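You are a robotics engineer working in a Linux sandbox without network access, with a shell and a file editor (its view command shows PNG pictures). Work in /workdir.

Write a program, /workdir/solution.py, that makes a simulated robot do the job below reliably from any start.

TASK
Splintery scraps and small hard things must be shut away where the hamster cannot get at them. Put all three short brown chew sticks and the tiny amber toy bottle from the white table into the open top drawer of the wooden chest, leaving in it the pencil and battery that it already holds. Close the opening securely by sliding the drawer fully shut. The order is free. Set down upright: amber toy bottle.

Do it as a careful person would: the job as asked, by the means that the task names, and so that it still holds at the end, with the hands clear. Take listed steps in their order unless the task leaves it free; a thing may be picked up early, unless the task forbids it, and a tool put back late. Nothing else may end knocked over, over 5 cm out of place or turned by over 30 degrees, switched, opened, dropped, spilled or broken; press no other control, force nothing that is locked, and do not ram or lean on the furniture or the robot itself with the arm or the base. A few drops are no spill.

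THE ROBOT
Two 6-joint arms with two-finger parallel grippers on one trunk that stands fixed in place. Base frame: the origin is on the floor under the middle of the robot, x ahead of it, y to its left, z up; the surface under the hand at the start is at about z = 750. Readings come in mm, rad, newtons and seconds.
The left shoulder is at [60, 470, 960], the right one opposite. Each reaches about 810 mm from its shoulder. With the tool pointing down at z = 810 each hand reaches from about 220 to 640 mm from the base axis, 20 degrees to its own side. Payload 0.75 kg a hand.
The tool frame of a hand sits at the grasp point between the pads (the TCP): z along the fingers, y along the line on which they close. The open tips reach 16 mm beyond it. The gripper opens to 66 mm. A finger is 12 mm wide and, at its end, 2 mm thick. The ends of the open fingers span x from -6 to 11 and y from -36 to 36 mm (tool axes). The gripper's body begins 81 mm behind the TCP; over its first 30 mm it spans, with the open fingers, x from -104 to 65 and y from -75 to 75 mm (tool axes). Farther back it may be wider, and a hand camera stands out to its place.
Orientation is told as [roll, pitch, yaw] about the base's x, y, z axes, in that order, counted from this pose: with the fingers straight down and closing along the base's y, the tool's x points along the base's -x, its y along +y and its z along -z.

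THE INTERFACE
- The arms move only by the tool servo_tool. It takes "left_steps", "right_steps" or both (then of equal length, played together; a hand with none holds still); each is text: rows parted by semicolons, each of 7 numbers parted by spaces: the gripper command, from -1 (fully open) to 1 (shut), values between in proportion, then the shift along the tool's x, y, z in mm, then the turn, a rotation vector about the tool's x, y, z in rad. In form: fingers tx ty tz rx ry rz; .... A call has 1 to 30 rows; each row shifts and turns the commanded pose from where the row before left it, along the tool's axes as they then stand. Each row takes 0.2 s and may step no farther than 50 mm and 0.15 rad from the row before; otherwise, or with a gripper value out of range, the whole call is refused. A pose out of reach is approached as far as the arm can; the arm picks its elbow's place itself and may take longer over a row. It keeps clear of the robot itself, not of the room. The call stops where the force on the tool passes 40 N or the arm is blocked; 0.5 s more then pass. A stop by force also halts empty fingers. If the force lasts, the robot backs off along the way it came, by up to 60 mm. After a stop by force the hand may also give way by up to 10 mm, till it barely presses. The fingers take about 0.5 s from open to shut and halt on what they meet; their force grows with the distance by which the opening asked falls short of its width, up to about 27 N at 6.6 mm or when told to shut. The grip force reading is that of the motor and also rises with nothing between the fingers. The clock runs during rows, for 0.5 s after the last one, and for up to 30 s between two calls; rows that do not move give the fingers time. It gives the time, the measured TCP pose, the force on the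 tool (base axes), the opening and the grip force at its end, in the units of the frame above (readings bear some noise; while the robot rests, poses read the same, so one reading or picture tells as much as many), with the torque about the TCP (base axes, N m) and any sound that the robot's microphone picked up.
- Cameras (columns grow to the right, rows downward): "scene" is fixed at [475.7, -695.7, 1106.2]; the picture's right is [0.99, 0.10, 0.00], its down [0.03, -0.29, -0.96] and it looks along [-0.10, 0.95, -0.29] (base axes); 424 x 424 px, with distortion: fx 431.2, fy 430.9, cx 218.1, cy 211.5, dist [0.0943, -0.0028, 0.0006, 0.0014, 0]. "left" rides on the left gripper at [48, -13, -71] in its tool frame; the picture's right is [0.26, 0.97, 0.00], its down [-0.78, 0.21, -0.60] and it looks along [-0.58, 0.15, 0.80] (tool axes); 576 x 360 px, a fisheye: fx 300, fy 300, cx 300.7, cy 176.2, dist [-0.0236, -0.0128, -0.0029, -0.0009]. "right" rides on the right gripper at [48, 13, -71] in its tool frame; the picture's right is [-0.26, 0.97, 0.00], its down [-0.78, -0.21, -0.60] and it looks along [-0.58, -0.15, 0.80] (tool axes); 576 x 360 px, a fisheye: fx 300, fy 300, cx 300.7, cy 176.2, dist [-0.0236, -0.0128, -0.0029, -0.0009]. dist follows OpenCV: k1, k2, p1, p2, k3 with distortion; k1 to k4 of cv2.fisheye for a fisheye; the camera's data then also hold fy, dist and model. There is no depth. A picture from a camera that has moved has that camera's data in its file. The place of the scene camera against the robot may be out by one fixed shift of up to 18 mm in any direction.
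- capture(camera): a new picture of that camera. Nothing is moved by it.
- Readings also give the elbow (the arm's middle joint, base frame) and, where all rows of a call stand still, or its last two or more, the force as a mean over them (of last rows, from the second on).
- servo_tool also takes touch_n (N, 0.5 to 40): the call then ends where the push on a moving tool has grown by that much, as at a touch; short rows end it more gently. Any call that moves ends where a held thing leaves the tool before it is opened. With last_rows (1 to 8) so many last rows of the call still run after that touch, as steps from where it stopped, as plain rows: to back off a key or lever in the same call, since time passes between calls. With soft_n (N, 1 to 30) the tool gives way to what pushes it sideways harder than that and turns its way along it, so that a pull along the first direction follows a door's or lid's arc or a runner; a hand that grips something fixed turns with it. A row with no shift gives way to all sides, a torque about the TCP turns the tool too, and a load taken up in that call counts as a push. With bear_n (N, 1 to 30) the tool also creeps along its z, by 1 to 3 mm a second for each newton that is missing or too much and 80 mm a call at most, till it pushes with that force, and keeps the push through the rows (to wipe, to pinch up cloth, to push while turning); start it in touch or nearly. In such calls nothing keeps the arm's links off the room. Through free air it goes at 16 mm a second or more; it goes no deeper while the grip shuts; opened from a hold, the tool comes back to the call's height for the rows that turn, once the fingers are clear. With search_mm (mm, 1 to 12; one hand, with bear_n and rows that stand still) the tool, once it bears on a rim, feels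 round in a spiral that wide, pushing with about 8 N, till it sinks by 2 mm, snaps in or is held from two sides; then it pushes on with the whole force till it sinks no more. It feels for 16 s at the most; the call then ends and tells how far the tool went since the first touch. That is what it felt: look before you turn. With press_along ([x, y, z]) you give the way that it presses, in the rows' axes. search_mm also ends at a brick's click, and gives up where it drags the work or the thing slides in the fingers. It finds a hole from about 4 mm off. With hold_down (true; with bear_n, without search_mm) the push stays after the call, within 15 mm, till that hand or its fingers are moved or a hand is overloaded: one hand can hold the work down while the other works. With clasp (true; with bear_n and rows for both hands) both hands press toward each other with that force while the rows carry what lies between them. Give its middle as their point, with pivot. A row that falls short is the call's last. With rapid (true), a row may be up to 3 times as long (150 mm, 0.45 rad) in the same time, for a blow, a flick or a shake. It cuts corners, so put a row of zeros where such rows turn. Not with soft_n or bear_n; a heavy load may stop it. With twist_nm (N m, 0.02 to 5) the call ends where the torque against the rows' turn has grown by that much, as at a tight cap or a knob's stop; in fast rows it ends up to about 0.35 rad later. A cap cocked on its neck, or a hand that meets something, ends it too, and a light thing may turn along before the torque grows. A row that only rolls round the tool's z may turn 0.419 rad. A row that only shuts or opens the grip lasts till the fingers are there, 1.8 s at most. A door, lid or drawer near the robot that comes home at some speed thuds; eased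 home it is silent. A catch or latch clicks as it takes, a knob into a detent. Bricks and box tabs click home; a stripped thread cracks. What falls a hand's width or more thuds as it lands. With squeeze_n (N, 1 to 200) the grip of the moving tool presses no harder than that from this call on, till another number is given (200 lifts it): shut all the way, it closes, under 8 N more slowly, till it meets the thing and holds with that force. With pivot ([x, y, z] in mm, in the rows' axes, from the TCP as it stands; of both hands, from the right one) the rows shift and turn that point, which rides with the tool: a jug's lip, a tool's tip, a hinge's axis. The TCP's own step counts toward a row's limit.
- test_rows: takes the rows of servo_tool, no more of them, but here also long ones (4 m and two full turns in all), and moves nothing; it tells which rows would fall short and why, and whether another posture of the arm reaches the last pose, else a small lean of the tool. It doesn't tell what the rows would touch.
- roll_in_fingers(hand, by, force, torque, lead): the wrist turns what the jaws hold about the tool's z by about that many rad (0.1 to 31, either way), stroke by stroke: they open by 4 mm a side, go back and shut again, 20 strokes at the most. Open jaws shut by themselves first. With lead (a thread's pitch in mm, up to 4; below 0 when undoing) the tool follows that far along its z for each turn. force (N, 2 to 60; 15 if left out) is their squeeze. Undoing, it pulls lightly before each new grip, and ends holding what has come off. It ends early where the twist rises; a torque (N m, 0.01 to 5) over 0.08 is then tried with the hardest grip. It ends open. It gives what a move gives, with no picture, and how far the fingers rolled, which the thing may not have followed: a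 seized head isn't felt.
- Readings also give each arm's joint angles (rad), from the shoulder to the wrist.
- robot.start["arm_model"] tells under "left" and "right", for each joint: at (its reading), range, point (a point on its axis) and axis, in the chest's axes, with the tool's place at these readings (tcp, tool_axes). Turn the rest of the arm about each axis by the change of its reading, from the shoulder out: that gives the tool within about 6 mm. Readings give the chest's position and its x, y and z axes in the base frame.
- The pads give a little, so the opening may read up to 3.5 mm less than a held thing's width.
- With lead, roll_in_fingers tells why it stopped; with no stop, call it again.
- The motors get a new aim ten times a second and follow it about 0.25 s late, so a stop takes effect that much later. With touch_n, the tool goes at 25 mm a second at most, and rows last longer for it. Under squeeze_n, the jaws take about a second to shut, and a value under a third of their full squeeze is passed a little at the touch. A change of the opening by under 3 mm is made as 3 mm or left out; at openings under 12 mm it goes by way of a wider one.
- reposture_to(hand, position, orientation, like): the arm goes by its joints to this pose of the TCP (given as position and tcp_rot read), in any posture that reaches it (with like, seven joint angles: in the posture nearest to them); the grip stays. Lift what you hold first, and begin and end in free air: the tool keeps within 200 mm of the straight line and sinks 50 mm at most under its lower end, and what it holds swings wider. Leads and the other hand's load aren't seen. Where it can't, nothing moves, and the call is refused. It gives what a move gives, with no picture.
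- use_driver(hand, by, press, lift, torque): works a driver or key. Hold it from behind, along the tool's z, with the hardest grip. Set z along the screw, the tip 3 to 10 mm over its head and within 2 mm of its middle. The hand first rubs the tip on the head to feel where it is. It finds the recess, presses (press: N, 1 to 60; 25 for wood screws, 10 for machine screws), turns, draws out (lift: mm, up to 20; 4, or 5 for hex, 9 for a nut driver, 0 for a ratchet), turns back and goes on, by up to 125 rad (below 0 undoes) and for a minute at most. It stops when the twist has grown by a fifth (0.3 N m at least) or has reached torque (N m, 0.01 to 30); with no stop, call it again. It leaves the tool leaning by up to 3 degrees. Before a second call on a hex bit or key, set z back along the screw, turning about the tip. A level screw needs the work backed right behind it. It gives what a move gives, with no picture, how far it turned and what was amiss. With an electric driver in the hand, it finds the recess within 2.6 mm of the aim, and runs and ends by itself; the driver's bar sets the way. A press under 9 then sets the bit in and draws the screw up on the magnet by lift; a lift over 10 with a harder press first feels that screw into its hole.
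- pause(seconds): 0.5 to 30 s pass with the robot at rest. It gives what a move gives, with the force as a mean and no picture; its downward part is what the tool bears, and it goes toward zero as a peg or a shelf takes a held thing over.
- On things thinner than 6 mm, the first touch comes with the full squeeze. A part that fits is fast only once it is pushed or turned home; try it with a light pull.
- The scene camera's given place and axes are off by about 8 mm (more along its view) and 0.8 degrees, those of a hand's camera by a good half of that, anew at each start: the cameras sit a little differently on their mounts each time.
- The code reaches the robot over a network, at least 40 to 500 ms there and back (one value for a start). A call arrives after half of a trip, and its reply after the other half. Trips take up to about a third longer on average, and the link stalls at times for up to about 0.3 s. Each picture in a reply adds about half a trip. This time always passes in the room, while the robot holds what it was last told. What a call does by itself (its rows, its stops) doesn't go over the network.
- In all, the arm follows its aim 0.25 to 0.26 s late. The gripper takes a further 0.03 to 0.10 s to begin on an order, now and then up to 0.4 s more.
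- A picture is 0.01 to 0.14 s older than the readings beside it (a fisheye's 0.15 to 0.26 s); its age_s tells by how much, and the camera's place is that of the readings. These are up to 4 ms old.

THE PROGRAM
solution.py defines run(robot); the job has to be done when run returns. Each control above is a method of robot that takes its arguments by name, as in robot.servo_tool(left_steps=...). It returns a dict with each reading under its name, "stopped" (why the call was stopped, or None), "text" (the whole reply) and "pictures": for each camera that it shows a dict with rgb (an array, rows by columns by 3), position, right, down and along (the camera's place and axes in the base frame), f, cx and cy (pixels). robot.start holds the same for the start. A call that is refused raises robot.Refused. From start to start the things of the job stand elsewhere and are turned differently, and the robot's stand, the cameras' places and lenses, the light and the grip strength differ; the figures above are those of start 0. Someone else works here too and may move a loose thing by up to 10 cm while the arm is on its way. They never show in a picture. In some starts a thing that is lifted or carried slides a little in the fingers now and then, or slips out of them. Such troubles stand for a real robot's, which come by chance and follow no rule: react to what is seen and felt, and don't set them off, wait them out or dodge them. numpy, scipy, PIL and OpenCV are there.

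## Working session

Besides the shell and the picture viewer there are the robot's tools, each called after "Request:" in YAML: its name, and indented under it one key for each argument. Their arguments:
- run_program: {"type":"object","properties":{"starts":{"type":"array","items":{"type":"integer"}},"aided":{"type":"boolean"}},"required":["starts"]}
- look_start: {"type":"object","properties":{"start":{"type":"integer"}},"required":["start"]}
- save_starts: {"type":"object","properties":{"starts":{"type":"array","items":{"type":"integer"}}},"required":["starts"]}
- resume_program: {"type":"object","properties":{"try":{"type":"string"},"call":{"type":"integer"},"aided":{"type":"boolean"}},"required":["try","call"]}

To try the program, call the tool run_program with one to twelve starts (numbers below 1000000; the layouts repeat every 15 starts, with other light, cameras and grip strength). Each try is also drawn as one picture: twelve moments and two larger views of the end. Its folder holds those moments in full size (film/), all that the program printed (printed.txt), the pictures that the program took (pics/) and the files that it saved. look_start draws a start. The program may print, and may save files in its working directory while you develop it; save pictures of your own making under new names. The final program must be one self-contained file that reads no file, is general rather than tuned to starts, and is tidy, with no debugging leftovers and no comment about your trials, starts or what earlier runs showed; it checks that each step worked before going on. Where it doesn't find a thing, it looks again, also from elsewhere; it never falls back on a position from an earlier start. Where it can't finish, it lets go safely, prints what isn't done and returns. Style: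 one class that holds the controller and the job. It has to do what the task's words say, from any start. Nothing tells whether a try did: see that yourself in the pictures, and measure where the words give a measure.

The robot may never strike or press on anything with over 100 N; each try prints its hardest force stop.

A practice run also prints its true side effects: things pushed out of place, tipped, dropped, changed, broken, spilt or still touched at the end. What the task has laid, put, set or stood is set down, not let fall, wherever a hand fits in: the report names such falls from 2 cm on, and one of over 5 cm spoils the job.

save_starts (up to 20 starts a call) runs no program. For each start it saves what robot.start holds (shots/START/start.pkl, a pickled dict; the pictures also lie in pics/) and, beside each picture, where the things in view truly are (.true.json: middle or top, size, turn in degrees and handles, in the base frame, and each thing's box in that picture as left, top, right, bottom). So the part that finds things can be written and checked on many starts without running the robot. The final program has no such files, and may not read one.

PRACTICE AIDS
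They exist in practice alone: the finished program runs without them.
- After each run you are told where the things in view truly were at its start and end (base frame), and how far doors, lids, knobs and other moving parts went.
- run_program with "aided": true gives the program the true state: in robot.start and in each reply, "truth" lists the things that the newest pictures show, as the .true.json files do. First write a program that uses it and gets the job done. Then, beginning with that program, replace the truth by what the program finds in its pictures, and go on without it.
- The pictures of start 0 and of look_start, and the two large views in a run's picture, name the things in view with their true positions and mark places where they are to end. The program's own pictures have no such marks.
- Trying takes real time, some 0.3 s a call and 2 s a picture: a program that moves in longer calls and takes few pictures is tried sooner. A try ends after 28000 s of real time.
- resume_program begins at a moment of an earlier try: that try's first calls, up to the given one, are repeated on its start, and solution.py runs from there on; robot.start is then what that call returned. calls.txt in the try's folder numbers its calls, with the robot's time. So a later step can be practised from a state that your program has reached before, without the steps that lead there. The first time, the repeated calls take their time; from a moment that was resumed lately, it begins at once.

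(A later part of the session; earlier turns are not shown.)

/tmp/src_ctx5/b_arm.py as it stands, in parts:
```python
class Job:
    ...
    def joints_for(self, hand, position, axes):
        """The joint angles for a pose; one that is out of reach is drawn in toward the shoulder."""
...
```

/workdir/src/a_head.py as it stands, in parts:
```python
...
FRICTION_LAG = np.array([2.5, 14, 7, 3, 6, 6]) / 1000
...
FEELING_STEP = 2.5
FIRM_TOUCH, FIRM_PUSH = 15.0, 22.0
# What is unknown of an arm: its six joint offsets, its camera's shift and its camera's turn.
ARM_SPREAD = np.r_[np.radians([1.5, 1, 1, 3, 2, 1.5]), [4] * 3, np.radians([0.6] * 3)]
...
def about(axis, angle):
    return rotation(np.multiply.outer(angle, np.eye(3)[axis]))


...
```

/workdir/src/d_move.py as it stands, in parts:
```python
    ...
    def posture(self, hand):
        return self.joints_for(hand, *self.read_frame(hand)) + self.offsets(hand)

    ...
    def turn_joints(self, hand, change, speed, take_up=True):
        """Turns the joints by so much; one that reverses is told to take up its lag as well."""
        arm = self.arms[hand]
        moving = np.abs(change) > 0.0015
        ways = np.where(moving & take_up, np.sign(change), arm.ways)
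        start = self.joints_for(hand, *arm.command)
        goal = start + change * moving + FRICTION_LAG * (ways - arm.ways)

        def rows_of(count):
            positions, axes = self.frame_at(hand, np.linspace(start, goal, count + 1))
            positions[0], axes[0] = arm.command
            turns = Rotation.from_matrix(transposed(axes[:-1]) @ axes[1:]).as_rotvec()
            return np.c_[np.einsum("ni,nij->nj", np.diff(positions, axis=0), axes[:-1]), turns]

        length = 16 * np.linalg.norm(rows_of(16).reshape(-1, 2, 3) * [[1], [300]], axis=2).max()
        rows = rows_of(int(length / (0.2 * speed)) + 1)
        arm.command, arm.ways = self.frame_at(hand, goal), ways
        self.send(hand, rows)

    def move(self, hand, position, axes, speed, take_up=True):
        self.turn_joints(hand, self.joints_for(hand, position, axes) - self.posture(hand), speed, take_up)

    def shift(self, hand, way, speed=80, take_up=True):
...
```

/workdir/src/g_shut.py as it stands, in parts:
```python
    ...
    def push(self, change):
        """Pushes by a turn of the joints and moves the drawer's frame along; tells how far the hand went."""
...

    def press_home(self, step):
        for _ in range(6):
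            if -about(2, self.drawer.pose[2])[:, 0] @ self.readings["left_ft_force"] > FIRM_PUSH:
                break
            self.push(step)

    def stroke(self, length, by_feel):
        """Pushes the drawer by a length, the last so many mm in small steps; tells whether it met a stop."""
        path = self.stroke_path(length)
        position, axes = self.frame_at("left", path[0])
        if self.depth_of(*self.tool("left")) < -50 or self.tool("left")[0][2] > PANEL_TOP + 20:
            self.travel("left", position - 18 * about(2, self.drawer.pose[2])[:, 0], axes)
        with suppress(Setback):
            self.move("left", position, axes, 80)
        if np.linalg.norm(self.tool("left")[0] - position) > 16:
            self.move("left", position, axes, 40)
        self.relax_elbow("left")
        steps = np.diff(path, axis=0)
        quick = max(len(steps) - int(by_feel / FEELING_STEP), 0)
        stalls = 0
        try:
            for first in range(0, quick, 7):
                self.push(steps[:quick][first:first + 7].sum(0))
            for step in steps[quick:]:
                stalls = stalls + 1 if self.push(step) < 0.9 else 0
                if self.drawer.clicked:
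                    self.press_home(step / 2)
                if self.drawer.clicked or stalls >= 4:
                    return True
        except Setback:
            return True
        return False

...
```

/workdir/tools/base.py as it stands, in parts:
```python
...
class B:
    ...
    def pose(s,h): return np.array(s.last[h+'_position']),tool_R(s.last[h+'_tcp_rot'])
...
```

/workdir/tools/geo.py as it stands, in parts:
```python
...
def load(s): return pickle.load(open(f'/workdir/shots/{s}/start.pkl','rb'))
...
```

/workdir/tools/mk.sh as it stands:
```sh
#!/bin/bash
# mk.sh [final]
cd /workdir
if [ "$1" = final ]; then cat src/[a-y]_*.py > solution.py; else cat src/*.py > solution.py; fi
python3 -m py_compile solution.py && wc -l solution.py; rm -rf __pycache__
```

Request:
run_program:
  starts: [141,144]

```text
start 141: the program ran to its end; ended at 599 s after 465 calls; force stops 0; side effects: none; picture: runs/026_start141/film.png
truly, at the start (base frame, mm): chew stick middle [281.0, -181.0, 755.0], turned 177.0 degrees; top right craft chest drawer inside top [573.0, 206.0, 790.0], turned -90.0 degrees; chew stick middle [456.0, -157.0, 755.0], turned 161.0 degrees; chew stick middle [550.0, -113.0, 755.0], turned -68.0 degrees; amber toy bottle middle [476.0, -227.0, 766.0], turned 1.0 degrees; top right craft chest drawer middle [519.0, 206.0, 805.0], slid to 340.0 (shut 0.0, open 343.0); pencil middle [544.0, 209.0, 794.0], turned -73.0 degrees
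truly, at the end (base frame, mm): chew stick middle [801.0, 255.0, 796.0], turned -151.0 degrees; chew stick middle [865.0, 114.0, 796.0], turned -31.0 degrees; chew stick middle [941.0, 252.0, 796.0], turned -16.0 degrees; amber toy bottle middle [820.0, 176.0, 807.0], turned 3.0 degrees; top right craft chest drawer middle [859.0, 206.0, 805.0], slid to 0.0 (shut 0.0, open 343.0); apple piece middle [523.0, -453.0, 767.0], turned 72.0 degrees; carrot cube middle [527.0, -532.0, 767.0], turned 73.0 degrees; food pellet middle [525.0, -580.0, 768.0], turned -87.0 degrees; apple piece middle [558.0, -512.0, 767.0], turned -84.0 degrees; bamboo feeding tongs middle [571.0, -390.0, 754.0], turned -90.0 degrees; food pellet middle [566.0, -557.0, 768.0], turned -34.0 degrees; wooden board middle [565.0, -520.0, 756.0], turned -88.0 degrees; broccoli floret middle [558.0, -589.0, 768.0], turned -59.0 degrees; tongs arm middle [572.0, -379.0, 754.0], turned to -0.0 degrees (shut 0.0, open 8.0); carrot cube middle [606.0, -486.0, 768.0], turned -55.0 degrees; feed bowl middle [560.0, -310.0, 767.0], turned -90.0 degrees
truly, parts that move: top right craft chest drawer slides from 0 (shut) to 343 (open) mm: 340 at the start, 0 to 340 on the way, 0 at the end; tongs arm turns from 0 (shut) to 8 (open) degrees: -0 at the start, -0 to -0 on the way, -0 at the end; kitchen scale tare button slides from 0 (shut) to 2 (open) mm: -0 at the start, -0 to -0 on the way, -0 at the end; second right craft chest drawer slides from 0 (shut) to 343 (open) mm: 0 at the start, 0 to 0 on the way, 0 at the end; third right craft chest drawer slides from 0 (shut) to 343 (open) mm: 0 at the start, 0 to 0 on the way, 0 at the end; desk lamp switch slides from 0 (shut) to 2 (open) mm: -0 at the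 start, -0 to -0 on the way, -0 at the end; top left craft chest drawer slides from 0 (shut) to 343 (open) mm: 0 at the start, 0 to 0 on the way, 0 at the end; second left craft chest drawer slides from 0 (shut) to 343 (open) mm: 0 at the start, 0 to 0 on the way, 0 at the end
Done: everything is in the drawer, and it is shut.

start 144: the program ran to its end; ended at 414 s after 272 calls; force stops 0; side effects: none; picture: runs/026_start144/film.png
truly, at the start (base frame, mm): chew stick middle [306.0, 131.0, 755.0], turned 8.0 degrees; top right craft chest drawer inside top [623.0, 506.0, 790.0], turned -90.0 degrees; chew stick middle [479.0, 114.0, 755.0], turned 3.0 degrees; chew stick middle [536.0, 162.0, 755.0], turned -21.0 degrees; amber toy bottle middle [442.0, 35.0, 766.0], turned -116.0 degrees; top right craft chest drawer middle [569.0, 506.0, 805.0], slid to 340.0 (shut 0.0, open 343.0); pencil middle [594.0, 509.0, 794.0], turned -73.0 degrees; apple piece middle [573.0, -153.0, 767.0], turned 72.0 degrees; feed bowl middle [610.0, -10.0, 767.0], turned -90.0 degrees; bamboo feeding tongs middle [621.0, -90.0, 754.0], turned -90.0 degrees; aa battery middle [695.0, 494.0, 797.0], turned -70.0 degrees; pumpkin seed middle [570.0, -188.0, 763.0], turned -54.0 degrees; tongs arm middle [622.0, -79.0, 754.0], turned to -0.0 degrees (shut 0.0, open 8.0); carrot cube middle [577.0, -232.0, 767.0], turned 73.0 degrees; teaspoon middle [630.0, 80.0, 757.0], turned 5.0 degrees; apple piece middle [608.0, -212.0, 767.0], turned -84.0 degrees
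truly, at the end (base frame, mm): chew stick middle [972.0, 580.0, 796.0], turned 59.0 degrees; chew stick middle [873.0, 506.0, 796.0], turned -45.0 degrees; chew stick middle [875.0, 565.0, 796.0], turned -59.0 degrees; amber toy bottle middle [874.0, 440.0, 807.0], turned -67.0 degrees; top right craft chest drawer middle [909.0, 506.0, 805.0], slid to 0.0 (shut 0.0, open 343.0); mini sushi roll middle [582.0, -468.0, 765.0], turned -69.0 degrees; egg mini sushi middle [582.0, -436.0, 765.0], turned -105.0 degrees; carrot cube middle [584.0, -503.0, 765.0], turned -93.0 degrees; carrot mini sushi middle [585.0, -404.0, 765.0], turned -56.0 degrees; mini sushi roll middle [612.0, -481.0, 765.0], turned -114.0 degrees; egg mini sushi middle [613.0, -449.0, 765.0], turned -96.0 degrees; carrot mini sushi middle [610.0, -417.0, 765.0], turned -101.0 degrees; carrot cube middle [612.0, -510.0, 765.0], turned -109.0 degrees; food tray middle [612.0, -458.0, 761.0], turned -90.0 degrees; cucumber slice middle [637.0, -470.0, 762.0], turned -111.0 degrees; broccoli floret middle [637.0, -505.0, 766.0], turned -98.0 degrees
truly, parts that move: top right craft chest drawer slides from 0 (shut) to 343 (open) mm: 340 at the start, 0 to 340 on the way, 0 at the end; tongs arm turns from 0 (shut) to 8 (open) degrees: -0 at the start, -0 to -0 on the way, -0 at the end; second right craft chest drawer slides from 0 (shut) to 343 (open) mm: 0 at the start, 0 to 0 on the way, 0 at the end; kitchen scale tare button slides from 0 (shut) to 2 (open) mm: -0 at the start, -0 to -0 on the way, -0 at the end; third right craft chest drawer slides from 0 (shut) to 343 (open) mm: 0 at the start, 0 to 0 on the way, 0 at the end; top left craft chest drawer slides from 0 (shut) to 343 (open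) mm: 0 at the start, 0 to 0 on the way, 0 at the end; second left craft chest drawer slides from 0 (shut) to 343 (open) mm: 0 at the start, 0 to 0 on the way, 0 at the end; desk lamp switch slides from 0 (shut) to 2 (open) mm: -0 at the start, -0 to -0 on the way, -0 at the end
Done: everything is in the drawer, and it is shut.
```

```bash
cd /workdir && tail -n 42 runs/026_start141/say.txt | cut -c1-160; cat > solution.py <<'EOF'
def run(robot):
    s = robot.start
    print({k: v for k, v in s.items() if k in ("time", "stopped", "heard", "left_position", "left_tcp_rot", "left_ft_force", "left_joint angles")})
    print(s["text"][:420])
EOF
```

```text
   . #427 t553 push 15.7 F [-19.8, 2.3, 11.1] []
   . #428 t554 push 5.1 F [-19.8, 3.6, 11.1] []
#428 t554 stroke [58.8  0. ] False left 156.7 [] F [-19.8, 3.6, 11.1]
   . #429 t555 l [523. 330. 857.] err [ 6.3  2.8 -1. ] [-0.3 -0.9  0.3] F [15.7, -3.5, -4.9]
   . #430 t557 l [526. 330. 861.] err [0.8 2.9 2.9] [ 1.  -0.8  0.7] F [-16.2, 6.0, -0.4]
   . #432 t559 push 15.4 F [-10.3, 2.7, 3.0] []
   . #433 t560 push 13.0 F [-13.2, 3.1, 12.5] []
   . #434 t561 push 16.3 F [-21.5, 4.4, 8.6] []
   . #435 t562 push 17.2 F [-20.6, 3.2, 9.8] []
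   . #436 t563 push 11.9 F [-9.8, 0.6, 9.3] []
#436 t563 stroke [63.3  0. ] False left 99.8 [] F [-9.8, 0.6, 9.3]
   . #437 t565 l [579. 331. 858.] err [ 4.8  1.7 -2.7] [-0.4 -0.5  0.3] F [18.0, -4.1, -4.6]
   . #438 t566 l [584. 331. 860.] err [-0.8  2.2  5.3] [ 0.5 -0.6  0.6] F [-16.9, 5.2, -0.5]
   . #440 t568 push 15.8 F [-13.2, 2.5, 3.0] []
   . #441 t569 push 14.7 F [-15.1, 4.1, 10.7] []
   . #442 t570 push 15.7 F [-11.8, 2.4, 9.9] []
#442 t570 stroke [34.9  0. ] False left 71.8 [] F [-11.8, 2.4, 9.9]
   . #443 t572 l [607. 332. 861.] err [ 2.  -0.6 -5.5] [-0.2 -0.1  0. ] F [18.6, -2.7, -5.5]
   . #444 t574 l [611. 329. 819.] err [ 1.1 -1.9  8.7] [-0.2 -1.   0.2] F [-14.9, 6.6, 2.5]
   . #446 t576 push 16.0 F [-10.3, 1.4, 9.0] []
   . #447 t577 push 16.6 F [-8.7, 0.8, 10.1] []
   . #448 t578 push 17.0 F [-17.5, 5.3, 10.9] []
   . #449 t579 push 5.0 F [-19.4, 6.1, 10.1] []
#449 t579 stroke [41.8  0. ] False left 32.4 [] F [-19.4, 6.1, 10.1]
   . #450 t580 l [642. 326. 821.] err [ 2.  -2.3 -5.8] [ 0.4  0.  -0.9] F [16.9, -4.9, -10.1]
   . #451 t584 l [650. 329. 819.] err [-1.4  1.1  4.2] [ 0.1  0.3 -0.3] F [-18.0, 5.2, 2.9]
   . #453 t586 push 18.7 F [-3.6, 1.3, 5.7] []
   . #454 t587 push 9.1 F [-19.7, 5.3, 10.9] []
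   . #455 t588 push 3.1 F [-11.3, 0.6, 9.2] []
   . #456 t588 push 2.8 F [-9.4, 0.0, 8.1] []
   . #457 t589 push 1.8 F [-14.5, 2.0, 8.8] []
   . #458 t590 push 3.9 F [-10.2, 0.0, 9.0] []
   . #459 t590 push 2.2 F [-13.6, 2.1, 9.6] []
   . #460 t591 push 3.2 F [-7.4, -2.1, 8.1] []
   !! 461 None [('heard', 'click')]
   . #461 t592 push 1.4 F [-13.2, -0.4, 9.7] []
   . #462 t593 push 0.7 F [-22.1, 1.7, 14.1] []
#462 t593 stroke [46.4 34. ] True left 5.0 [] F [-22.1, 1.7, 14.1]
   . #463 t595 l [630. 328. 817.] err [ 4.9  4.3 -3.2] [ 0.5  0.1 -0.2] F [16.3, -4.4, -9.9]
   . #464 t596 l [635. 332. 844.] err [-1.   0.2 -0.6] [ 0.6 -0.  -0.1] F [14.4, -3.9, -9.0]
   . #465 t599 l [ 300.  470. 1030.] err [-5.3  6.6  1.3] [ 0.8 -0.8  0.8] F [12.8, -1.3, 3.3]
#465 t599 end bd[479.2 181.6] sd[459.6 259.6] sd[524.9 119.5] sd[599.9 258.5]
```

Request:
resume_program:
  try: "025_start141"
  call: 465

```text
start 141: the program ran to its end; ended at 593 s after 0 calls; force stops 1, the hardest at 68 N; side effects: chest drawer12 is still touched; picture: runs/027_start141/film.png
truly, at the start (base frame, mm): chew stick middle [281.0, -181.0, 755.0], turned 177.0 degrees; top right craft chest drawer inside top [573.0, 206.0, 790.0], turned -90.0 degrees; chew stick middle [456.0, -157.0, 755.0], turned 161.0 degrees; chew stick middle [550.0, -113.0, 755.0], turned -68.0 degrees; amber toy bottle middle [476.0, -227.0, 766.0], turned 1.0 degrees; top right craft chest drawer middle [519.0, 206.0, 805.0], slid to 340.0 (shut 0.0, open 343.0); pencil middle [544.0, 209.0, 794.0], turned -73.0 degrees
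truly, at the end (base frame, mm): chew stick middle [819.0, 193.0, 796.0], turned -120.0 degrees; chew stick middle [801.0, 252.0, 796.0], turned -135.0 degrees; top right craft chest drawer middle [859.0, 206.0, 805.0], slid to -0.0 (shut 0.0, open 343.0); pencil middle [884.0, 209.0, 794.0], turned -73.0 degrees; second right craft chest drawer middle [858.0, 206.0, 681.0], slid to 0.0 (shut 0.0, open 343.0); desk lamp middle [901.0, 310.0, 1128.0], turned -65.0 degrees; aa battery middle [984.0, 194.0, 797.0], turned -70.0 degrees; top left craft chest drawer middle [859.0, 594.0, 805.0], slid to 0.0 (shut 0.0, open 343.0); third right craft chest drawer middle [858.0, 206.0, 552.0], slid to 0.0 (shut 0.0, open 343.0); cardboard offcut middle [900.0, 580.0, 902.0], turned -94.0 degrees; cardboard offcut middle [900.0, 580.0, 906.0], turned -87.0 degrees; cardboard offcut middle [900.0, 580.0, 910.0], turned -80.0 degrees; second left craft chest drawer middle [858.0, 594.0, 681.0], slid to 0.0 (shut 0.0, open 343.0); apple piece middle [523.0, -453.0, 767.0], turned 72.0 degrees; carrot cube middle [527.0, -532.0, 767.0], turned 73.0 degrees; food pellet middle [525.0, -580.0, 768.0], turned -87.0 degrees
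truly, parts that move: top right craft chest drawer slides from 0 (shut) to 343 (open) mm: 340 at the start, -0 to 340.1 on the way, -0 at the end; tongs arm turns from 0 (shut) to 8 (open) degrees: -0 at the start, -0 to -0 on the way, -0 at the end; kitchen scale tare button slides from 0 (shut) to 2 (open) mm: -0 at the start, -0 to -0 on the way, -0 at the end; second right craft chest drawer slides from 0 (shut) to 343 (open) mm: 0 at the start, 0 to 0 on the way, 0 at the end; third right craft chest drawer slides from 0 (shut) to 343 (open) mm: 0 at the start, 0 to 0 on the way, 0 at the end; top left craft chest drawer slides from 0 (shut) to 343 (open) mm: 0 at the start, 0 to 0 on the way, 0 at the end; second left craft chest drawer slides from 0 (shut) to 343 (open) mm: 0 at the start, 0 to 0 on the way, 0 at the end
{'stopped': 'stopped in row 1 (left hand): the force on the tool passed its limit at 68 N (the readings are from after the stop); the commanded pose is now the measured one', 'time': 593.3, 'left_position': [689.3, 322.3, 815.8], 'left_tcp_rot': [0.192, -0.84, -0.044], 'left_ft_force': [-16.0, 3.3, 8.0], 'left_joint angles': [0.356, 0.85, 0.0, 1.309, -1.127, 0.468, 1.309]}
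time: 593.3
left_position: [689.3, 322.3, 815.8]
left_tcp_rot: [0.192, -0.84, -0.044]
left_ft_force: [-16.0, 3.3, 8.0]
left_wrist_torque: [0.25, 0.21, 0.43]
left_opening: 0.0
left_grip_force: 0.0
left_joint angles: [0.356, 0.85, 0.0, 1.309, -1.127, 0.468, 1.309]
left_elbow: [308.1, 378.1, 1113.1]
right_position: [290.9, -463.0, 1029.5]
right_tcp_rot: [0.1, 0.028, -0.047]
right_ft_force: [0.1, 0.2, -0.2]
right_wrist_t
```

```bash
cd /workdir && awk '{d=$2-p; p=$2; printf "%s:%s(%.1f) ", $1, substr($4,1,3), d}' runs/025_start144/calls.txt | fold -w 220 | tail -n 4; grep -h -B3 -A4 "heard" runs/02[0-6]*/say.txt | grep -E "push|heard|stroke" | cut -c1-80 | head -120
```

```text
:ser(1.3) 247:ser(1.3) 248:ser(0.9) 249:ser(1.4) 250:ser(1.4) 251:ser(1.4) 252:ser(1.3) 253:ser(1.2) 254:ser(1.2) 255:ser(2.3) 256:ser(0.9) 257:ser(1.4) 258:ser(1.4) 259:ser(1.3) 260:ser(1.4) 261:ser(1.2) 262:ser(1.1) 26
3:ser(2.1) 264:ser(0.9) 265:ser(1.6) 266:ser(1.3) 267:ser(1.4) 268:ser(1.4) 269:ser(1.2) 270:ser(2.2) 271:ser(1.0) 272:ser(1.3) 273:ser(1.4) 274:ser(1.4) 275:ser(1.4) 276:ser(1.4) 277:ser(2.1) 278:ser(1.0) 279:ser(1.6) 2
80:ser(1.3) 281:ser(1.4) 282:ser(1.4) 283:ser(1.0) 284:ser(1.4) 285:ser(2.6) 286:ser(1.0) 287:ser(1.5) 288:ser(1.4) 289:ser(1.4) 290:ser(1.3) 291:ser(1.0) 292:ser(1.6) 293:ser(2.3) 294:ser(1.1) 295:ser(1.6) 296:ser(1.6) 
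297:ser(1.0) 298:ser(1.0) 299:ser(1.0) 300:ser(1.0) 301:ser(1.2) 302:ser(2.1) 303:ser(1.0) 304:ser(3.6)    . #413 t619 push 3.1 F [-11.9, 2.8, 8.0] []
   . #414 t620 push 1.6 F [-12.7, 4.3, 7.1] []
   . #415 t621 push 2.5 F [-15.4, 3.7, 8.6] []
   !! 416 None [('heard', 'click')]
   . #416 t622 push 3.5 F [-11.2, 1.7, 8.3] []
   . #417 t623 push 0.4 F [-12.9, 2.5, 10.1] []
   . #418 t624 push 0.2 F [-19.8, 1.7, 12.2] []
   . #419 t625 push 0.3 F [-26.2, 1.4, 16.2] []
   . #425 t660 push 2.5 F [-22.1, 4.5, 12.2] []
   . #426 t661 push 2.4 F [-23.7, 4.3, 11.5] []
   . #427 t662 push 3.9 F [-14.9, 1.4, 10.1] []
   !! 428 None [('heard', 'click')]
   . #428 t663 push 1.6 F [-24.5, 4.6, 13.2] []
#428 t663 stroke [49. 34.] True left 2.7 [] F [-24.5, 4.6, 13.2]
   . #360 t535 push 2.9 F [-15.7, 6.9, 8.7] []
   . #361 t536 push 2.9 F [-11.5, 3.1, 8.1] []
   . #362 t537 push 2.5 F [-8.7, 1.7, 7.1] []
   !! 363 None [('heard', 'click')]
   . #363 t538 push 2.0 F [-11.6, 1.5, 8.1] []
   . #364 t539 push 0.5 F [-15.4, 1.5, 9.7] []
   . #365 t540 push 0.5 F [-20.2, 1.6, 13.6] []
   . #366 t541 push 0.1 F [-23.8, 2.5, 13.3] []
   . #450 t583 push 2.4 F [-13.2, 3.4, 8.7] []
   . #451 t584 push 3.2 F [-12.7, 4.3, 6.3] []
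   . #452 t585 push 2.6 F [-18.9, 6.3, 10.2] []
   !! 453 None [('heard', 'click')]
   . #453 t586 push 1.8 F [-20.9, 5.8, 11.7] []
   . #454 t586 push 0.2 F [-25.0, 5.6, 13.8] []
#454 t586 stroke [50.4 34. ] True left 0.2 [] F [-25.0, 5.6, 13.8]
   . #411 t556 push 2.9 F [-7.8, 1.7, 7.7] []
   . #412 t557 push 2.5 F [-15.6, 3.0, 9.1] []
   . #413 t558 push 2.3 F [-17.5, 3.1, 10.0] []
   !! 414 None [('heard', 'click')]
   . #414 t559 push 3.0 F [-11.0, 1.6, 7.1] []
   . #415 t559 push 0.5 F [-19.1, 3.8, 11.4] []
   . #416 t560 push 0.2 F [-22.2, 2.4, 13.6] []
#416 t560 stroke [48.1 34. ] True left 1.1 [] F [-22.2, 2.4, 13.6]
   . #415 t625 push 1.7 F [-23.1, 4.7, 10.3] []
   . #416 t626 push 1.7 F [-22.9, 4.7, 11.6] []
   . #417 t627 push 2.8 F [-21.6, 4.6, 12.5] []
   !! 418 None [('heard', 'click')]
   . #418 t628 push 2.4 F [-16.7, 2.4, 10.8] []
   . #419 t629 push 0.9 F [-21.9, 4.4, 13.7] []
   . #420 t630 push 0.4 F [-21.7, 0.9, 15.5] []
   . #426 t637 push 2.5 F [-11.8, 3.4, 8.0] []
   . #427 t638 push 2.9 F [-7.4, 1.0, 7.6] []
   . #428 t639 push 3.0 F [-3.1, -2.0, 6.2] []
   !! 429 None [('heard', 'click')]
   . #429 t640 push 1.4 F [-23.0, 6.3, 10.2] []
#429 t640 stroke [49.7 34. ] True left 4.8 [] F [-23.0, 6.3, 10.2]
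   . #291 t388 push 2.8 F [-14.9, 4.3, 9.3] []
   . #292 t388 push 2.6 F [-16.5, 5.4, 11.0] []
   . #293 t389 push 2.6 F [-13.8, 5.1, 8.3] []
   !! 294 None [('heard', 'click')]
   . #294 t390 push 2.3 F [-12.3, 3.6, 7.8] []
   . #295 t391 push 0.3 F [-20.5, 6.7, 12.7] []
   . #296 t392 push 0.3 F [-24.1, 5.7, 14.6] []
#296 t392 stroke [51.2 34. ] True left 5.2 [] F [-24.1, 5.7, 14.6]
   . #354 t510 push 2.6 F [-16.8, 6.2, 8.0] []
   . #355 t511 push 2.2 F [-21.3, 8.6, 9.8] []
   . #356 t512 push 3.4 F [-14.8, 3.8, 8.6] []
   !! 357 None [('heard', 'click')]
   . #357 t513 push 1.8 F [-16.3, 2.0, 9.9] []
   . #358 t514 push 0.2 F [-20.9, 4.5, 11.7] []
   . #359 t515 push 0.2 F [-28.1, 5.8, 15.0] []
#359 t515 stroke [49.3 34. ] True left 5.2 [] F [-28.1, 5.8, 15.0]
   . #298 t446 push 2.6 F [-23.6, 4.4, 10.5] []
   . #299 t447 push 2.4 F [-24.7, 4.0, 10.6] []
   . #300 t448 push 3.5 F [-19.9, 2.5, 9.9] []
   !! 301 None [('heard', 'click')]
   . #301 t449 push 2.6 F [-13.4, 0.6, 9.1] []
   . #302 t450 push 0.4 F [-14.9, 0.6, 10.2] []
   . #303 t450 push 0.3 F [-33.7, 4.7, 14.5] []
#303 t450 stroke [51. 34.] True left 7.4 [] F [-33.7, 4.7, 14.5]
   . #438 t681 push 2.6 F [-17.6, 3.6, 10.5] []
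   . #439 t682 push 2.7 F [-10.2, 0.7, 8.5] []
   . #440 t683 push 1.8 F [-20.8, 3.7, 11.9] []
   !! 441 None [('heard', 'click')]
   . #441 t684 push 2.2 F [-19.8, 2.2, 14.2] []
   . #442 t684 push 0.1 F [-22.8, 2.4, 13.9] []
#442 t684 stroke [46.8 34. ] True left 8.0 [] F [-22.8, 2.4, 13.9]
   . #472 t653 push 2.4 F [-15.3, 3.0, 9.1] []
   . #473 t654 push 2.3 F [-21.1, 4.2, 9.6] []
   . #474 t655 push 3.0 F [-15.0, 2.8, 9.5] []
   !! 475 None [('heard', 'click')]
   . #475 t656 push 3.0 F [-14.6, 2.2, 9.6] []
   . #476 t656 push 1.2 F [-15.0, 3.0, 9.5] []
   . #477 t657 push 0.5 F [-23.3, 2.9, 15.1] []
#477 t657 stroke [49.5 34. ] True left 1.1 [] F [-23.3, 2.9, 15.1]
   . #367 t520 push 3.0 F [-19.5, 4.8, 10.2] []
   . #368 t521 push 3.0 F [-8.3, 2.1, 8.7] []
   . #369 t522 push 1.9 F [-14.5, 3.2, 9.6] []
   !! 370 None [('heard', 'click')]
   . #370 t523 push 2.1 F [-17.8, 3.0, 12.2] []
   . #371 t524 push 0.2 F [-19.1, 1.6, 14.0] []
   . #372 t525 push 0.4 F [-35.0, 5.2, 17.4] []
#372 t525 stroke [48.5 34. ] True left 2.1 [] F [-35.0, 5.2, 17.4]
   . #473 t635 push 2.4 F [-25.9, 7.8, 12.2] []
   . #474 t636 push 4.1 F [-10.7, 0.3, 9.4] []
   . #475 t637 push 2.0 F [-21.0, 4.2, 11.6] []
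   !! 476 None [('heard', 'click')]
   . #476 t638 push 2.6 F [-17.9, 3.1, 11.8] []
   . #477 t638 push 1.0 F [-22.6, 5.0, 12.8] []
#477 t638 stroke [51. 34.] True left 4.6 [] F [-22.6, 5.0, 12.8]
   . #418 t576 push 3.1 F [-14.0, 0.7, 10.0] []
   . #419 t576 push 2.3 F [-12.9, 1.4, 9.2] []
   . #420 t577 push 3.3 F [-19.9, 2.3, 10.8] []
   !! 421 None [('heard', 'click')]
   . #421 t578 push 2.4 F [-19.4, 1.0, 13.8] []
   . #422 t579 push 0.2 F [-23.7, 2.4, 15.5] []
#422 t579 stroke [46.7 34. ] True left 4.2 [] F [-23.7, 2.4, 15.5]
   . #410 t586 push 2.0 F [-22.4, 3.9, 13.3] []
   . #411 t587 push 3.1 F [-18.2, 1.7, 12.7] []
   . #412 t588 push 2.6 F [-17.6, 3.1, 11.6] []
   !! 413 None [('heard', 'click')]
   . #413 t588 push 1.5 F [-19.4, 2.6, 13.2] []
   . #414 t589 push 0.5 F [-29.0, 2.5, 17.8] []
#414 t589 stroke [44.6 34. ] True left 0.2 [] F [-29.0, 2.5, 17.8]
   . #417 t612 push 2.7 F [-17.4, 2.2, 9.1] []
   . #418 t613 push 3.1 F [-7.1, 0.2, 7.8] []
```

Request:
resume_program:
  try: "025_start141"
  call: 464

```text
start 141: the program ran to its end; ended at 592 s after 0 calls; force stops 0; side effects: chest drawer12 is still touched; picture: runs/028_start141/film.png
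truly, at the start (base frame, mm): chew stick middle [281.0, -181.0, 755.0], turned 177.0 degrees; top right craft chest drawer inside top [573.0, 206.0, 790.0], turned -90.0 degrees; chew stick middle [456.0, -157.0, 755.0], turned 161.0 degrees; chew stick middle [550.0, -113.0, 755.0], turned -68.0 degrees; amber toy bottle middle [476.0, -227.0, 766.0], turned 1.0 degrees; top right craft chest drawer middle [519.0, 206.0, 805.0], slid to 340.0 (shut 0.0, open 343.0); pencil middle [544.0, 209.0, 794.0], turned -73.0 degrees
truly, at the end (base frame, mm): chew stick middle [819.0, 193.0, 796.0], turned -120.0 degrees; chew stick middle [801.0, 252.0, 796.0], turned -135.0 degrees; top right craft chest drawer middle [859.0, 206.0, 805.0], slid to -0.0 (shut 0.0, open 343.0); pencil middle [884.0, 209.0, 794.0], turned -73.0 degrees; second right craft chest drawer middle [858.0, 206.0, 681.0], slid to 0.0 (shut 0.0, open 343.0); desk lamp middle [901.0, 310.0, 1128.0], turned -65.0 degrees; aa battery middle [984.0, 194.0, 797.0], turned -70.0 degrees; top left craft chest drawer middle [859.0, 594.0, 805.0], slid to 0.0 (shut 0.0, open 343.0); third right craft chest drawer middle [858.0, 206.0, 552.0], slid to 0.0 (shut 0.0, open 343.0); cardboard offcut middle [900.0, 580.0, 902.0], turned -94.0 degrees; cardboard offcut middle [900.0, 580.0, 906.0], turned -87.0 degrees; cardboard offcut middle [900.0, 580.0, 910.0], turned -80.0 degrees; second left craft chest drawer middle [858.0, 594.0, 681.0], slid to 0.0 (shut 0.0, open 343.0); apple piece middle [523.0, -453.0, 767.0], turned 72.0 degrees; carrot cube middle [527.0, -532.0, 767.0], turned 73.0 degrees; food pellet middle [525.0, -580.0, 768.0], turned -87.0 degrees
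truly, parts that move: top right craft chest drawer slides from 0 (shut) to 343 (open) mm: 340 at the start, -0 to 340.1 on the way, -0 at the end; tongs arm turns from 0 (shut) to 8 (open) degrees: -0 at the start, -0 to -0 on the way, -0 at the end; kitchen scale tare button slides from 0 (shut) to 2 (open) mm: -0 at the start, -0 to -0 on the way, -0 at the end; second right craft chest drawer slides from 0 (shut) to 343 (open) mm: 0 at the start, 0 to 0 on the way, 0 at the end; third right craft chest drawer slides from 0 (shut) to 343 (open) mm: 0 at the start, 0 to 0 on the way, 0 at the end; top left craft chest drawer slides from 0 (shut) to 343 (open) mm: 0 at the start, 0 to 0 on the way, 0 at the end; second left craft chest drawer slides from 0 (shut) to 343 (open) mm: 0 at the start, 0 to 0 on the way, 0 at the end
{'stopped': None, 'time': 592.1, 'left_position': [690.1, 323.5, 818.2], 'left_tcp_rot': [0.153, -0.838, -0.007], 'left_ft_force': [-17.6, 0.2, 13.8], 'left_joint angles': [0.349, 0.843, 0.0, 1.309, -1.091, 0.454, 1.292], 'heard': 'click'}
time: 592.1
left_position: [690.1, 323.5, 818.2]
left_tcp_rot: [0.153, -0.838, -0.007]
left_ft_force: [-17.6, 0.2, 13.8]
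left_wrist_torque: [0.19, 0.34, 0.52]
left_opening: 0.0
left_grip_force: 25.8
left_joint angles: [0.349, 0.843, 0.0, 1.309, -1.091, 0.454, 1.292]
left_elbow: [308.1, 380.1, 1115.1]
right_position: [290.9, -462.9, 1029.5]
right_tcp_rot: [0.1, 0.028, -0.047]
right_ft_force: [0.2, 0.3, -0.2]
right_wri
```

```bash
cd /workdir && python3 - <<'EOF'
import pickle
L=pickle.load(open('runs/026_start141/log.pkl','rb'))
for i in range(452,465):
    n,r,k=L[i]
    print(i,k, r.get('left_joint angles'), r.get('left_ft_force'))
EOF
```

```text
452 {'left_steps': '1.00000 4.63153 0.98229 1.59016 -0.00295 0.00975 0.00257'} [0.314, 0.752, 0.0, 1.326, -0.417, 0.602, 0.649] [-12.8, 4.7, 2.5]
453 {'left_steps': '1.00000 -3.77445 -0.44313 2.41222 -0.00703 -0.02919 -0.00134;1.00000 -3.61708 -0.93905 2.33013 -0.00458 -0.02888 -0.00068;1.00000 -3.43214 -1.42227 2.24950 -0.00217 -0.02841 -0.00007;1.00000 -3.22047 -1.89111 2.17087 0.00019 -0.02779 0.00052'} [0.326, 0.778, 0.0, 1.326, -0.618, 0.518, 0.845] [-3.6, 1.3, 5.7]
454 {'left_steps': '1.00000 -2.77242 0.31066 2.75854 -0.00828 -0.02699 0.00005;1.00000 -2.61672 -0.23297 2.66288 -0.00562 -0.02671 0.00060;1.00000 -2.42581 -0.75788 2.56779 -0.00302 -0.02623 0.00112'} [0.335, 0.799, 0.0, 1.326, -0.784, 0.489, 1.005] [-19.7, 5.3, 10.9]
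455 {'left_steps': '1.00000 -1.42957 0.65496 1.95002 -0.00454 -0.01616 -0.00039'} [0.335, 0.805, 0.0, 1.326, -0.826, 0.475, 1.044] [-11.3, 0.6, 9.2]
456 {'left_steps': '1.00000 -1.22981 0.65931 2.00736 -0.00464 -0.01582 -0.00021'} [0.337, 0.812, 0.0, 1.326, -0.876, 0.466, 1.096] [-9.4, 0.0, 8.1]
457 {'left_steps': '1.00000 -1.64662 0.71007 2.00085 -0.00493 -0.01834 -0.00068'} [0.34, 0.817, 0.0, 1.328, -0.932, 0.464, 1.147] [-14.5, 2.0, 8.8]
458 {'left_steps': '1.00000 -1.39697 0.71695 2.06600 -0.00506 -0.01792 -0.00045'} [0.34, 0.824, 0.0, 1.328, -0.991, 0.452, 1.206] [-10.2, 0.0, 9.0]
459 {'left_steps': '1.00000 -1.57774 -0.20750 1.78738 -0.00424 -0.02044 0.00024'} [0.344, 0.831, 0.0, 1.328, -1.052, 0.452, 1.262] [-13.6, 2.1, 9.6]
460 {'left_steps': '1.00000 -1.28332 -0.16135 1.86101 -0.00441 -0.01993 0.00046'} [0.344, 0.838, 0.0, 1.33, -1.126, 0.44, 1.339] [-7.4, -2.1, 8.1]
461 {'left_steps': '1.00000 -1.07354 0.97124 2.21773 -0.00661 -0.01909 -0.00027'} [0.346, 0.841, 0.0, 1.332, -1.168, 0.438, 1.377] [-13.2, -0.4, 9.7]
462 {'left_steps': '1.00000 -0.53208 0.36654 1.08527 -0.00272 -0.00966 -0.00011'} [0.347, 0.845, 0.0, 1.335, -1.203, 0.44, 1.414] [-22.1, 1.7, 14.1]
463 {'left_steps': '1.00000 4.20671 1.15637 -8.55880 -0.00409 -0.00117 -0.00176;1.00000 4.31127 1.25154 -8.72838 -0.00294 -0.00176 -0.00164;1.00000 4.42413 1.33231 -8.88957 -0.00174 -0.00225 -0.00155;1.00000 4.54653 1.39864 -9.04324 -0.00050 -0.00265 -0.00149;1.00000 4.67969 1.45067 -9.19022 0.00078 -0.00295 -0.00145;1.00000 4.82481 1.48873 -9.33126 0.00207 -0.00315 -0.00143'} [0.382, 0.712, 0.0, 1.625, -1.51, 0.44, 1.772] [16.3, -4.4, -9.9]
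464 {'left_steps': '1.00000 -11.34078 2.02068 -9.31730 -0.00128 0.00075 0.00326;1.00000 -10.87812 1.86170 -9.62983 0.00092 0.00148 0.00336'} [0.386, 0.648, 0.0, 1.628, -1.388, 0.454, 1.628] [14.4, -3.9, -9.0]
```

```bash
cd /workdir && cat > solution.py <<'EOF'
import numpy as np
def run(robot):
    full = np.array([-1.06, 0.73, 2.17, -0.0054, -0.0193, -0.0002])
    def go(f, n=1):
        r = robot.servo_tool(left_steps=";".join(["1 " + " ".join("%.5f" % v for v in f * full / n)] * n))
        print(f, n, r["left_position"], r["left_ft_force"], r["left_joint angles"], (r["stopped"] or "")[:90])
    for _ in range(3): go(0)
    for _ in range(8): go(0.2)
EOF
```

```text
(no output)
```

Request:
resume_program:
  try: "025_start141"
  call: 464

```text
start 141: the program ran to its end; ended at 601 s after 11 calls; force stops 1, the hardest at 64 N; side effects: chest drawer12 is still touched; picture: runs/029_start141/film.png
truly, at the start (base frame, mm): chew stick middle [281.0, -181.0, 755.0], turned 177.0 degrees; top right craft chest drawer inside top [573.0, 206.0, 790.0], turned -90.0 degrees; chew stick middle [456.0, -157.0, 755.0], turned 161.0 degrees; chew stick middle [550.0, -113.0, 755.0], turned -68.0 degrees; amber toy bottle middle [476.0, -227.0, 766.0], turned 1.0 degrees; top right craft chest drawer middle [519.0, 206.0, 805.0], slid to 340.0 (shut 0.0, open 343.0); pencil middle [544.0, 209.0, 794.0], turned -73.0 degrees
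truly, at the end (base frame, mm): top right craft chest drawer middle [859.0, 206.0, 805.0], slid to -0.0 (shut 0.0, open 343.0); second right craft chest drawer middle [858.0, 206.0, 681.0], slid to 0.0 (shut 0.0, open 343.0); desk lamp middle [901.0, 310.0, 1128.0], turned -65.0 degrees; top left craft chest drawer middle [859.0, 594.0, 805.0], slid to 0.0 (shut 0.0, open 343.0); third right craft chest drawer middle [858.0, 206.0, 552.0], slid to 0.0 (shut 0.0, open 343.0); cardboard offcut middle [900.0, 580.0, 902.0], turned -94.0 degrees; cardboard offcut middle [900.0, 580.0, 906.0], turned -87.0 degrees; cardboard offcut middle [900.0, 580.0, 910.0], turned -80.0 degrees; second left craft chest drawer middle [858.0, 594.0, 681.0], slid to 0.0 (shut 0.0, open 343.0); apple piece middle [523.0, -453.0, 767.0], turned 72.0 degrees; carrot cube middle [527.0, -532.0, 767.0], turned 73.0 degrees; food pellet middle [525.0, -580.0, 768.0], turned -87.0 degrees; apple piece middle [558.0, -512.0, 767.0], turned -84.0 degrees; bamboo feeding tongs middle [571.0, -390.0, 754.0], turned -90.0 degrees; food pellet middle [566.0, -557.0, 768.0], turned -34.0 degrees; wooden board middle [565.0, -520.0, 756.0], turned -88.0 degrees
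truly, parts that move: top right craft chest drawer slides from 0 (shut) to 343 (open) mm: 340 at the start, -0 to 340 on the way, -0 at the end; second right craft chest drawer slides from 0 (shut) to 343 (open) mm: 0 at the start, 0 to 0 on the way, 0 at the end; top left craft chest drawer slides from 0 (shut) to 343 (open) mm: 0 at the start, 0 to 0 on the way, 0 at the end; third right craft chest drawer slides from 0 (shut) to 343 (open) mm: 0 at the start, 0 to 0 on the way, 0 at the end; second left craft chest drawer slides from 0 (shut) to 343 (open) mm: 0 at the start, 0 to 0 on the way, 0 at the end
0 1 [690.1, 323.5, 818.1] [-21.3, 3.0, 14.1] [0.349, 0.843, 0.0, 1.309, -1.094, 0.454, 1.292] 
0 1 [690.1, 323.5, 818.1] [-22.3, 1.1, 14.1] [0.349, 0.843, 0.0, 1.311, -1.096, 0.454, 1.292] 
0 1 [690.1, 323.4, 818.0] [-22.0, 2.8, 14.6] [0.349, 0.843, 0.0, 1.311, -1.096, 0.454, 1.292] 
0.2 1 [690.1, 323.4, 817.9] [-20.9, 2.1, 13.2] [0.349, 0.843, 0.0, 1.311, -1.096, 0.454, 1.292] 
0.2 1 [690.0, 323.4, 817.8] [-31.9, 7.7, 15.2] [0.349, 0.843, 0.0, 1.311, -1.1, 0.454, 1.295] 
0.2 1 [690.2, 323.3, 817.6] [-28.2, 3.2, 17.5] [0.351, 0.845, 0.0, 1.312, -1.121, 0.454, 1.319] 
0.2 1 [690.2, 323.3, 817.6] [-29.0, 2.7, 17.3] [0.351, 0.845, 0.0, 1.312, -1.122, 0.456, 1.319] 
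0.2 1 [690.2, 323.3, 817.4] [-31.2, 3.6, 18.6] [0.353, 0.846, 0.0, 1.314, -1.145, 0.456, 1.346] 
0.2 1 [690.2, 323.3, 817.3] [-32.7, 3.8, 18.7] [0.353, 0.846, 0.0, 1.316, -1.148, 0.456, 1.347] 
0.2 1 [689.3, 322.3, 815.4] [-27.5, 6.3, 12.2] [0.36, 0.852, 0.0, 1.318, -1.176, 0.468, 1.363] stopped in row 1 (left hand): the force on the tool passed its limit at 64 N (the readings
0.2 1 [689.3, 322.2, 815.2] [0.9, -3.6, 0.8] [0.36, 0.85, 0.0, 1.318, -1.176, 0.464, 1.382]
```

```bash
cd /workdir && cat > solution.py <<'EOF'
import numpy as np
def run(robot):
    full = np.array([-1.06, 0.73, 2.17, -0.0054, -0.0193, -0.0002])
    def now():
        t = robot.capture(camera="scene").get("truth") or []
        return [u.get("now") for u in t if u["name"].startswith("top right") and u["name"].endswith("drawer")]
    def go(f, n=1):
        r = robot.servo_tool(left_steps=";".join(["1 " + " ".join("%.5f" % v for v in f * full / n)] * n))
        print(f, r["left_position"], r["left_ft_force"], r.get("heard"), now(), (r["stopped"] or "")[:90])
        return r.get("heard")
    go(0)
    for _ in range(20):
        if go(0.15): break
    go(0); go(0); go(-2, 2); go(-2, 2); go(0)
EOF
```

```text
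(no output)
```

Request:
resume_program:
  try: "025_start141"
  call: 462
  aided: true

```text
start 141: the program ran to its end; ended at 601 s after 24 calls; force stops 0; side effects: none; picture: runs/030_start141/film.png
truly, at the start (base frame, mm): chew stick middle [281.0, -181.0, 755.0], turned 177.0 degrees; top right craft chest drawer inside top [573.0, 206.0, 790.0], turned -90.0 degrees; chew stick middle [456.0, -157.0, 755.0], turned 161.0 degrees; chew stick middle [550.0, -113.0, 755.0], turned -68.0 degrees; amber toy bottle middle [476.0, -227.0, 766.0], turned 1.0 degrees; top right craft chest drawer middle [519.0, 206.0, 805.0], slid to 340.0 (shut 0.0, open 343.0); pencil middle [544.0, 209.0, 794.0], turned -73.0 degrees
truly, at the end (base frame, mm): chew stick middle [818.0, 193.0, 796.0], turned -120.0 degrees; chew stick middle [800.0, 252.0, 796.0], turned -135.0 degrees; top right craft chest drawer middle [858.0, 206.0, 805.0], slid to 0.8 (shut 0.0, open 343.0); pencil middle [883.0, 209.0, 794.0], turned -73.0 degrees; second right craft chest drawer middle [858.0, 206.0, 681.0], slid to 0.0 (shut 0.0, open 343.0); aa battery middle [983.0, 194.0, 797.0], turned -70.0 degrees; top left craft chest drawer middle [859.0, 594.0, 805.0], slid to 0.0 (shut 0.0, open 343.0); third right craft chest drawer middle [858.0, 206.0, 552.0], slid to 0.0 (shut 0.0, open 343.0); desk lamp middle [901.0, 310.0, 1128.0], turned -65.0 degrees; apple piece middle [523.0, -453.0, 767.0], turned 72.0 degrees; second left craft chest drawer middle [858.0, 594.0, 681.0], slid to 0.0 (shut 0.0, open 343.0); cardboard offcut middle [900.0, 580.0, 902.0], turned -94.0 degrees; cardboard offcut middle [900.0, 580.0, 906.0], turned -87.0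 degrees; cardboard offcut middle [900.0, 580.0, 910.0], turned -80.0 degrees; carrot cube middle [527.0, -532.0, 767.0], turned 73.0 degrees; food pellet middle [525.0, -580.0, 768.0], turned -87.0 degrees
truly, parts that move: top right craft chest drawer slides from 0 (shut) to 343 (open) mm: 340 at the start, 0.8 to 340.1 on the way, 0.8 at the end; tongs arm turns from 0 (shut) to 8 (open) degrees: -0 at the start, -0 to -0 on the way, -0 at the end; kitchen scale tare button slides from 0 (shut) to 2 (open) mm: -0 at the start, -0 to -0 on the way, -0 at the end; second right craft chest drawer slides from 0 (shut) to 343 (open) mm: 0 at the start, 0 to 0 on the way, 0 at the end; third right craft chest drawer slides from 0 (shut) to 343 (open) mm: 0 at the start, 0 to 0 on the way, 0 at the end; top left craft chest drawer slides from 0 (shut) to 343 (open) mm: 0 at the start, 0 to 0 on the way, 0 at the end; second left craft chest drawer slides from 0 (shut) to 343 (open) mm: 0 at the start, 0 to 0 on the way, 0 at the end
0 [687.1, 323.3, 819.3] [-11.8, 0.4, 10.6] None [3.2] 
0.15 [687.1, 323.3, 819.2] [-16.0, 1.8, 10.5] None [3.2] 
0.15 [687.8, 323.2, 819.3] [-16.3, 1.9, 10.1] None [2.3] 
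0.15 [688.0, 323.2, 819.2] [-18.1, 1.8, 10.2] None [2.1] 
0.15 [687.9, 323.1, 818.5] [-25.7, 5.5, 11.0] None [2.1] 
0.15 [688.1, 323.1, 817.8] [-18.2, 2.6, 9.7] None [1.8] 
0.15 [689.0, 323.0, 817.8] [-10.4, -1.0, 9.3] click [0.9] 
0 [689.0, 323.0, 817.7] [-11.8, -0.2, 10.2] None [0.9] 
0 [689.1, 323.0, 817.6] [-11.0, -0.9, 9.1] None [0.9] 
-2 [684.3, 323.4, 811.3] [-8.2, 2.7, 1.4] None [0.8] 
-2 [678.7, 321.5, 806.0] [-10.2, 3.4, -0.6] None [0.8] 
0 [678.7, 321.6, 806.1] [-8.2, 3.1, -1.7] None [0.8]
```

```bash
cd /workdir && cp -r src src_v1 && python3 - <<'EOF'
import re
def sub(path, old, new):
    s = open(path).read()
    assert s.count(old) == 1, (path, old)
    open(path, 'w').write(s.replace(old, new))
import glob
def where(text):
    return [p for p in sorted(glob.glob('src/*.py')) if text in open(p).read()][0]
def rep(old, new): sub(where(old), old, new)
rep("FIRM_TOUCH, FIRM_PUSH = 15.0, 22.0\n", "FIRM_TOUCH = 15.0\nLEAST_TURN = 0.0015\n")
rep("""        moving = np.abs(change) > 0.0015
        ways = np.where(moving & take_up, np.sign(change), arm.ways)
""", """        ways = np.where((np.abs(change) > LEAST_TURN) & take_up, np.sign(change), arm.ways)
""")
rep("goal = start + change * moving + FRICTION_LAG", "goal = start + change + FRICTION_LAG")
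rep("""        self.turn_joints(hand, self.joints_for(hand, position, axes) - self.posture(hand), speed, take_up)
""", """        change = self.joints_for(hand, position, axes) - self.posture(hand)
        self.turn_joints(hand, change * (np.abs(change) > LEAST_TURN), speed, take_up)
""")
rep('''    def press_home(self, step):
        for _ in range(6):
            if -about(2, self.drawer.pose[2])[:, 0] @ self.readings["left_ft_force"] > FIRM_PUSH:
                break
            self.push(step)

''', '')
rep('''            for step in steps[quick:]:
                stalls = stalls + 1 if self.push(step) < 0.9 else 0
                if self.drawer.clicked:
                    self.press_home(step / 2)
                if self.drawer.clicked or stalls >= 4:
                    return True
''', '''            for step in np.repeat(steps[quick:] / 2, 2, axis=0):
                stalls = stalls + 1 if self.push(step) < 0.45 else 0
                if self.drawer.clicked:
                    # The catch takes about a millimetre before the drawer is home.
                    self.push(step)
                if self.drawer.clicked or stalls >= 6:
                    return True
''')
EOF
diff -r src_v1 src; tools/mk.sh && printf '\nJob.stow = lambda self: None\n' >> solution.py
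```

```text
diff -r src_v1/a_head.py src/a_head.py
48c48,49
< FIRM_TOUCH, FIRM_PUSH = 15.0, 22.0
---
> FIRM_TOUCH = 15.0
> LEAST_TURN = 0.0015
diff -r src_v1/d_move.py src/d_move.py
38,39c38
<         moving = np.abs(change) > 0.0015
<         ways = np.where(moving & take_up, np.sign(change), arm.ways)
---
>         ways = np.where((np.abs(change) > LEAST_TURN) & take_up, np.sign(change), arm.ways)
41c40
<         goal = start + change * moving + FRICTION_LAG * (ways - arm.ways)
---
>         goal = start + change + FRICTION_LAG * (ways - arm.ways)
55c54,55
<         self.turn_joints(hand, self.joints_for(hand, position, axes) - self.posture(hand), speed, take_up)
---
>         change = self.joints_for(hand, position, axes) - self.posture(hand)
>         self.turn_joints(hand, change * (np.abs(change) > LEAST_TURN), speed, take_up)
diff -r src_v1/g_shut.py src/g_shut.py
55,60d54
<     def press_home(self, step):
<         for _ in range(6):
<             if -about(2, self.drawer.pose[2])[:, 0] @ self.readings["left_ft_force"] > FIRM_PUSH:
<                 break
<             self.push(step)
< 
78,79c72,73
<             for step in steps[quick:]:
<                 stalls = stalls + 1 if self.push(step) < 0.9 else 0
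---
>             for step in np.repeat(steps[quick:] / 2, 2, axis=0):
>                 stalls = stalls + 1 if self.push(step) < 0.45 else 0
81,82c75,77
<                     self.press_home(step / 2)
<                 if self.drawer.clicked or stalls >= 4:
---
>                     # The catch takes about a millimetre before the drawer is home.
>                     self.push(step)
>                 if self.drawer.clicked or stalls >= 6:
1277 solution.py
```

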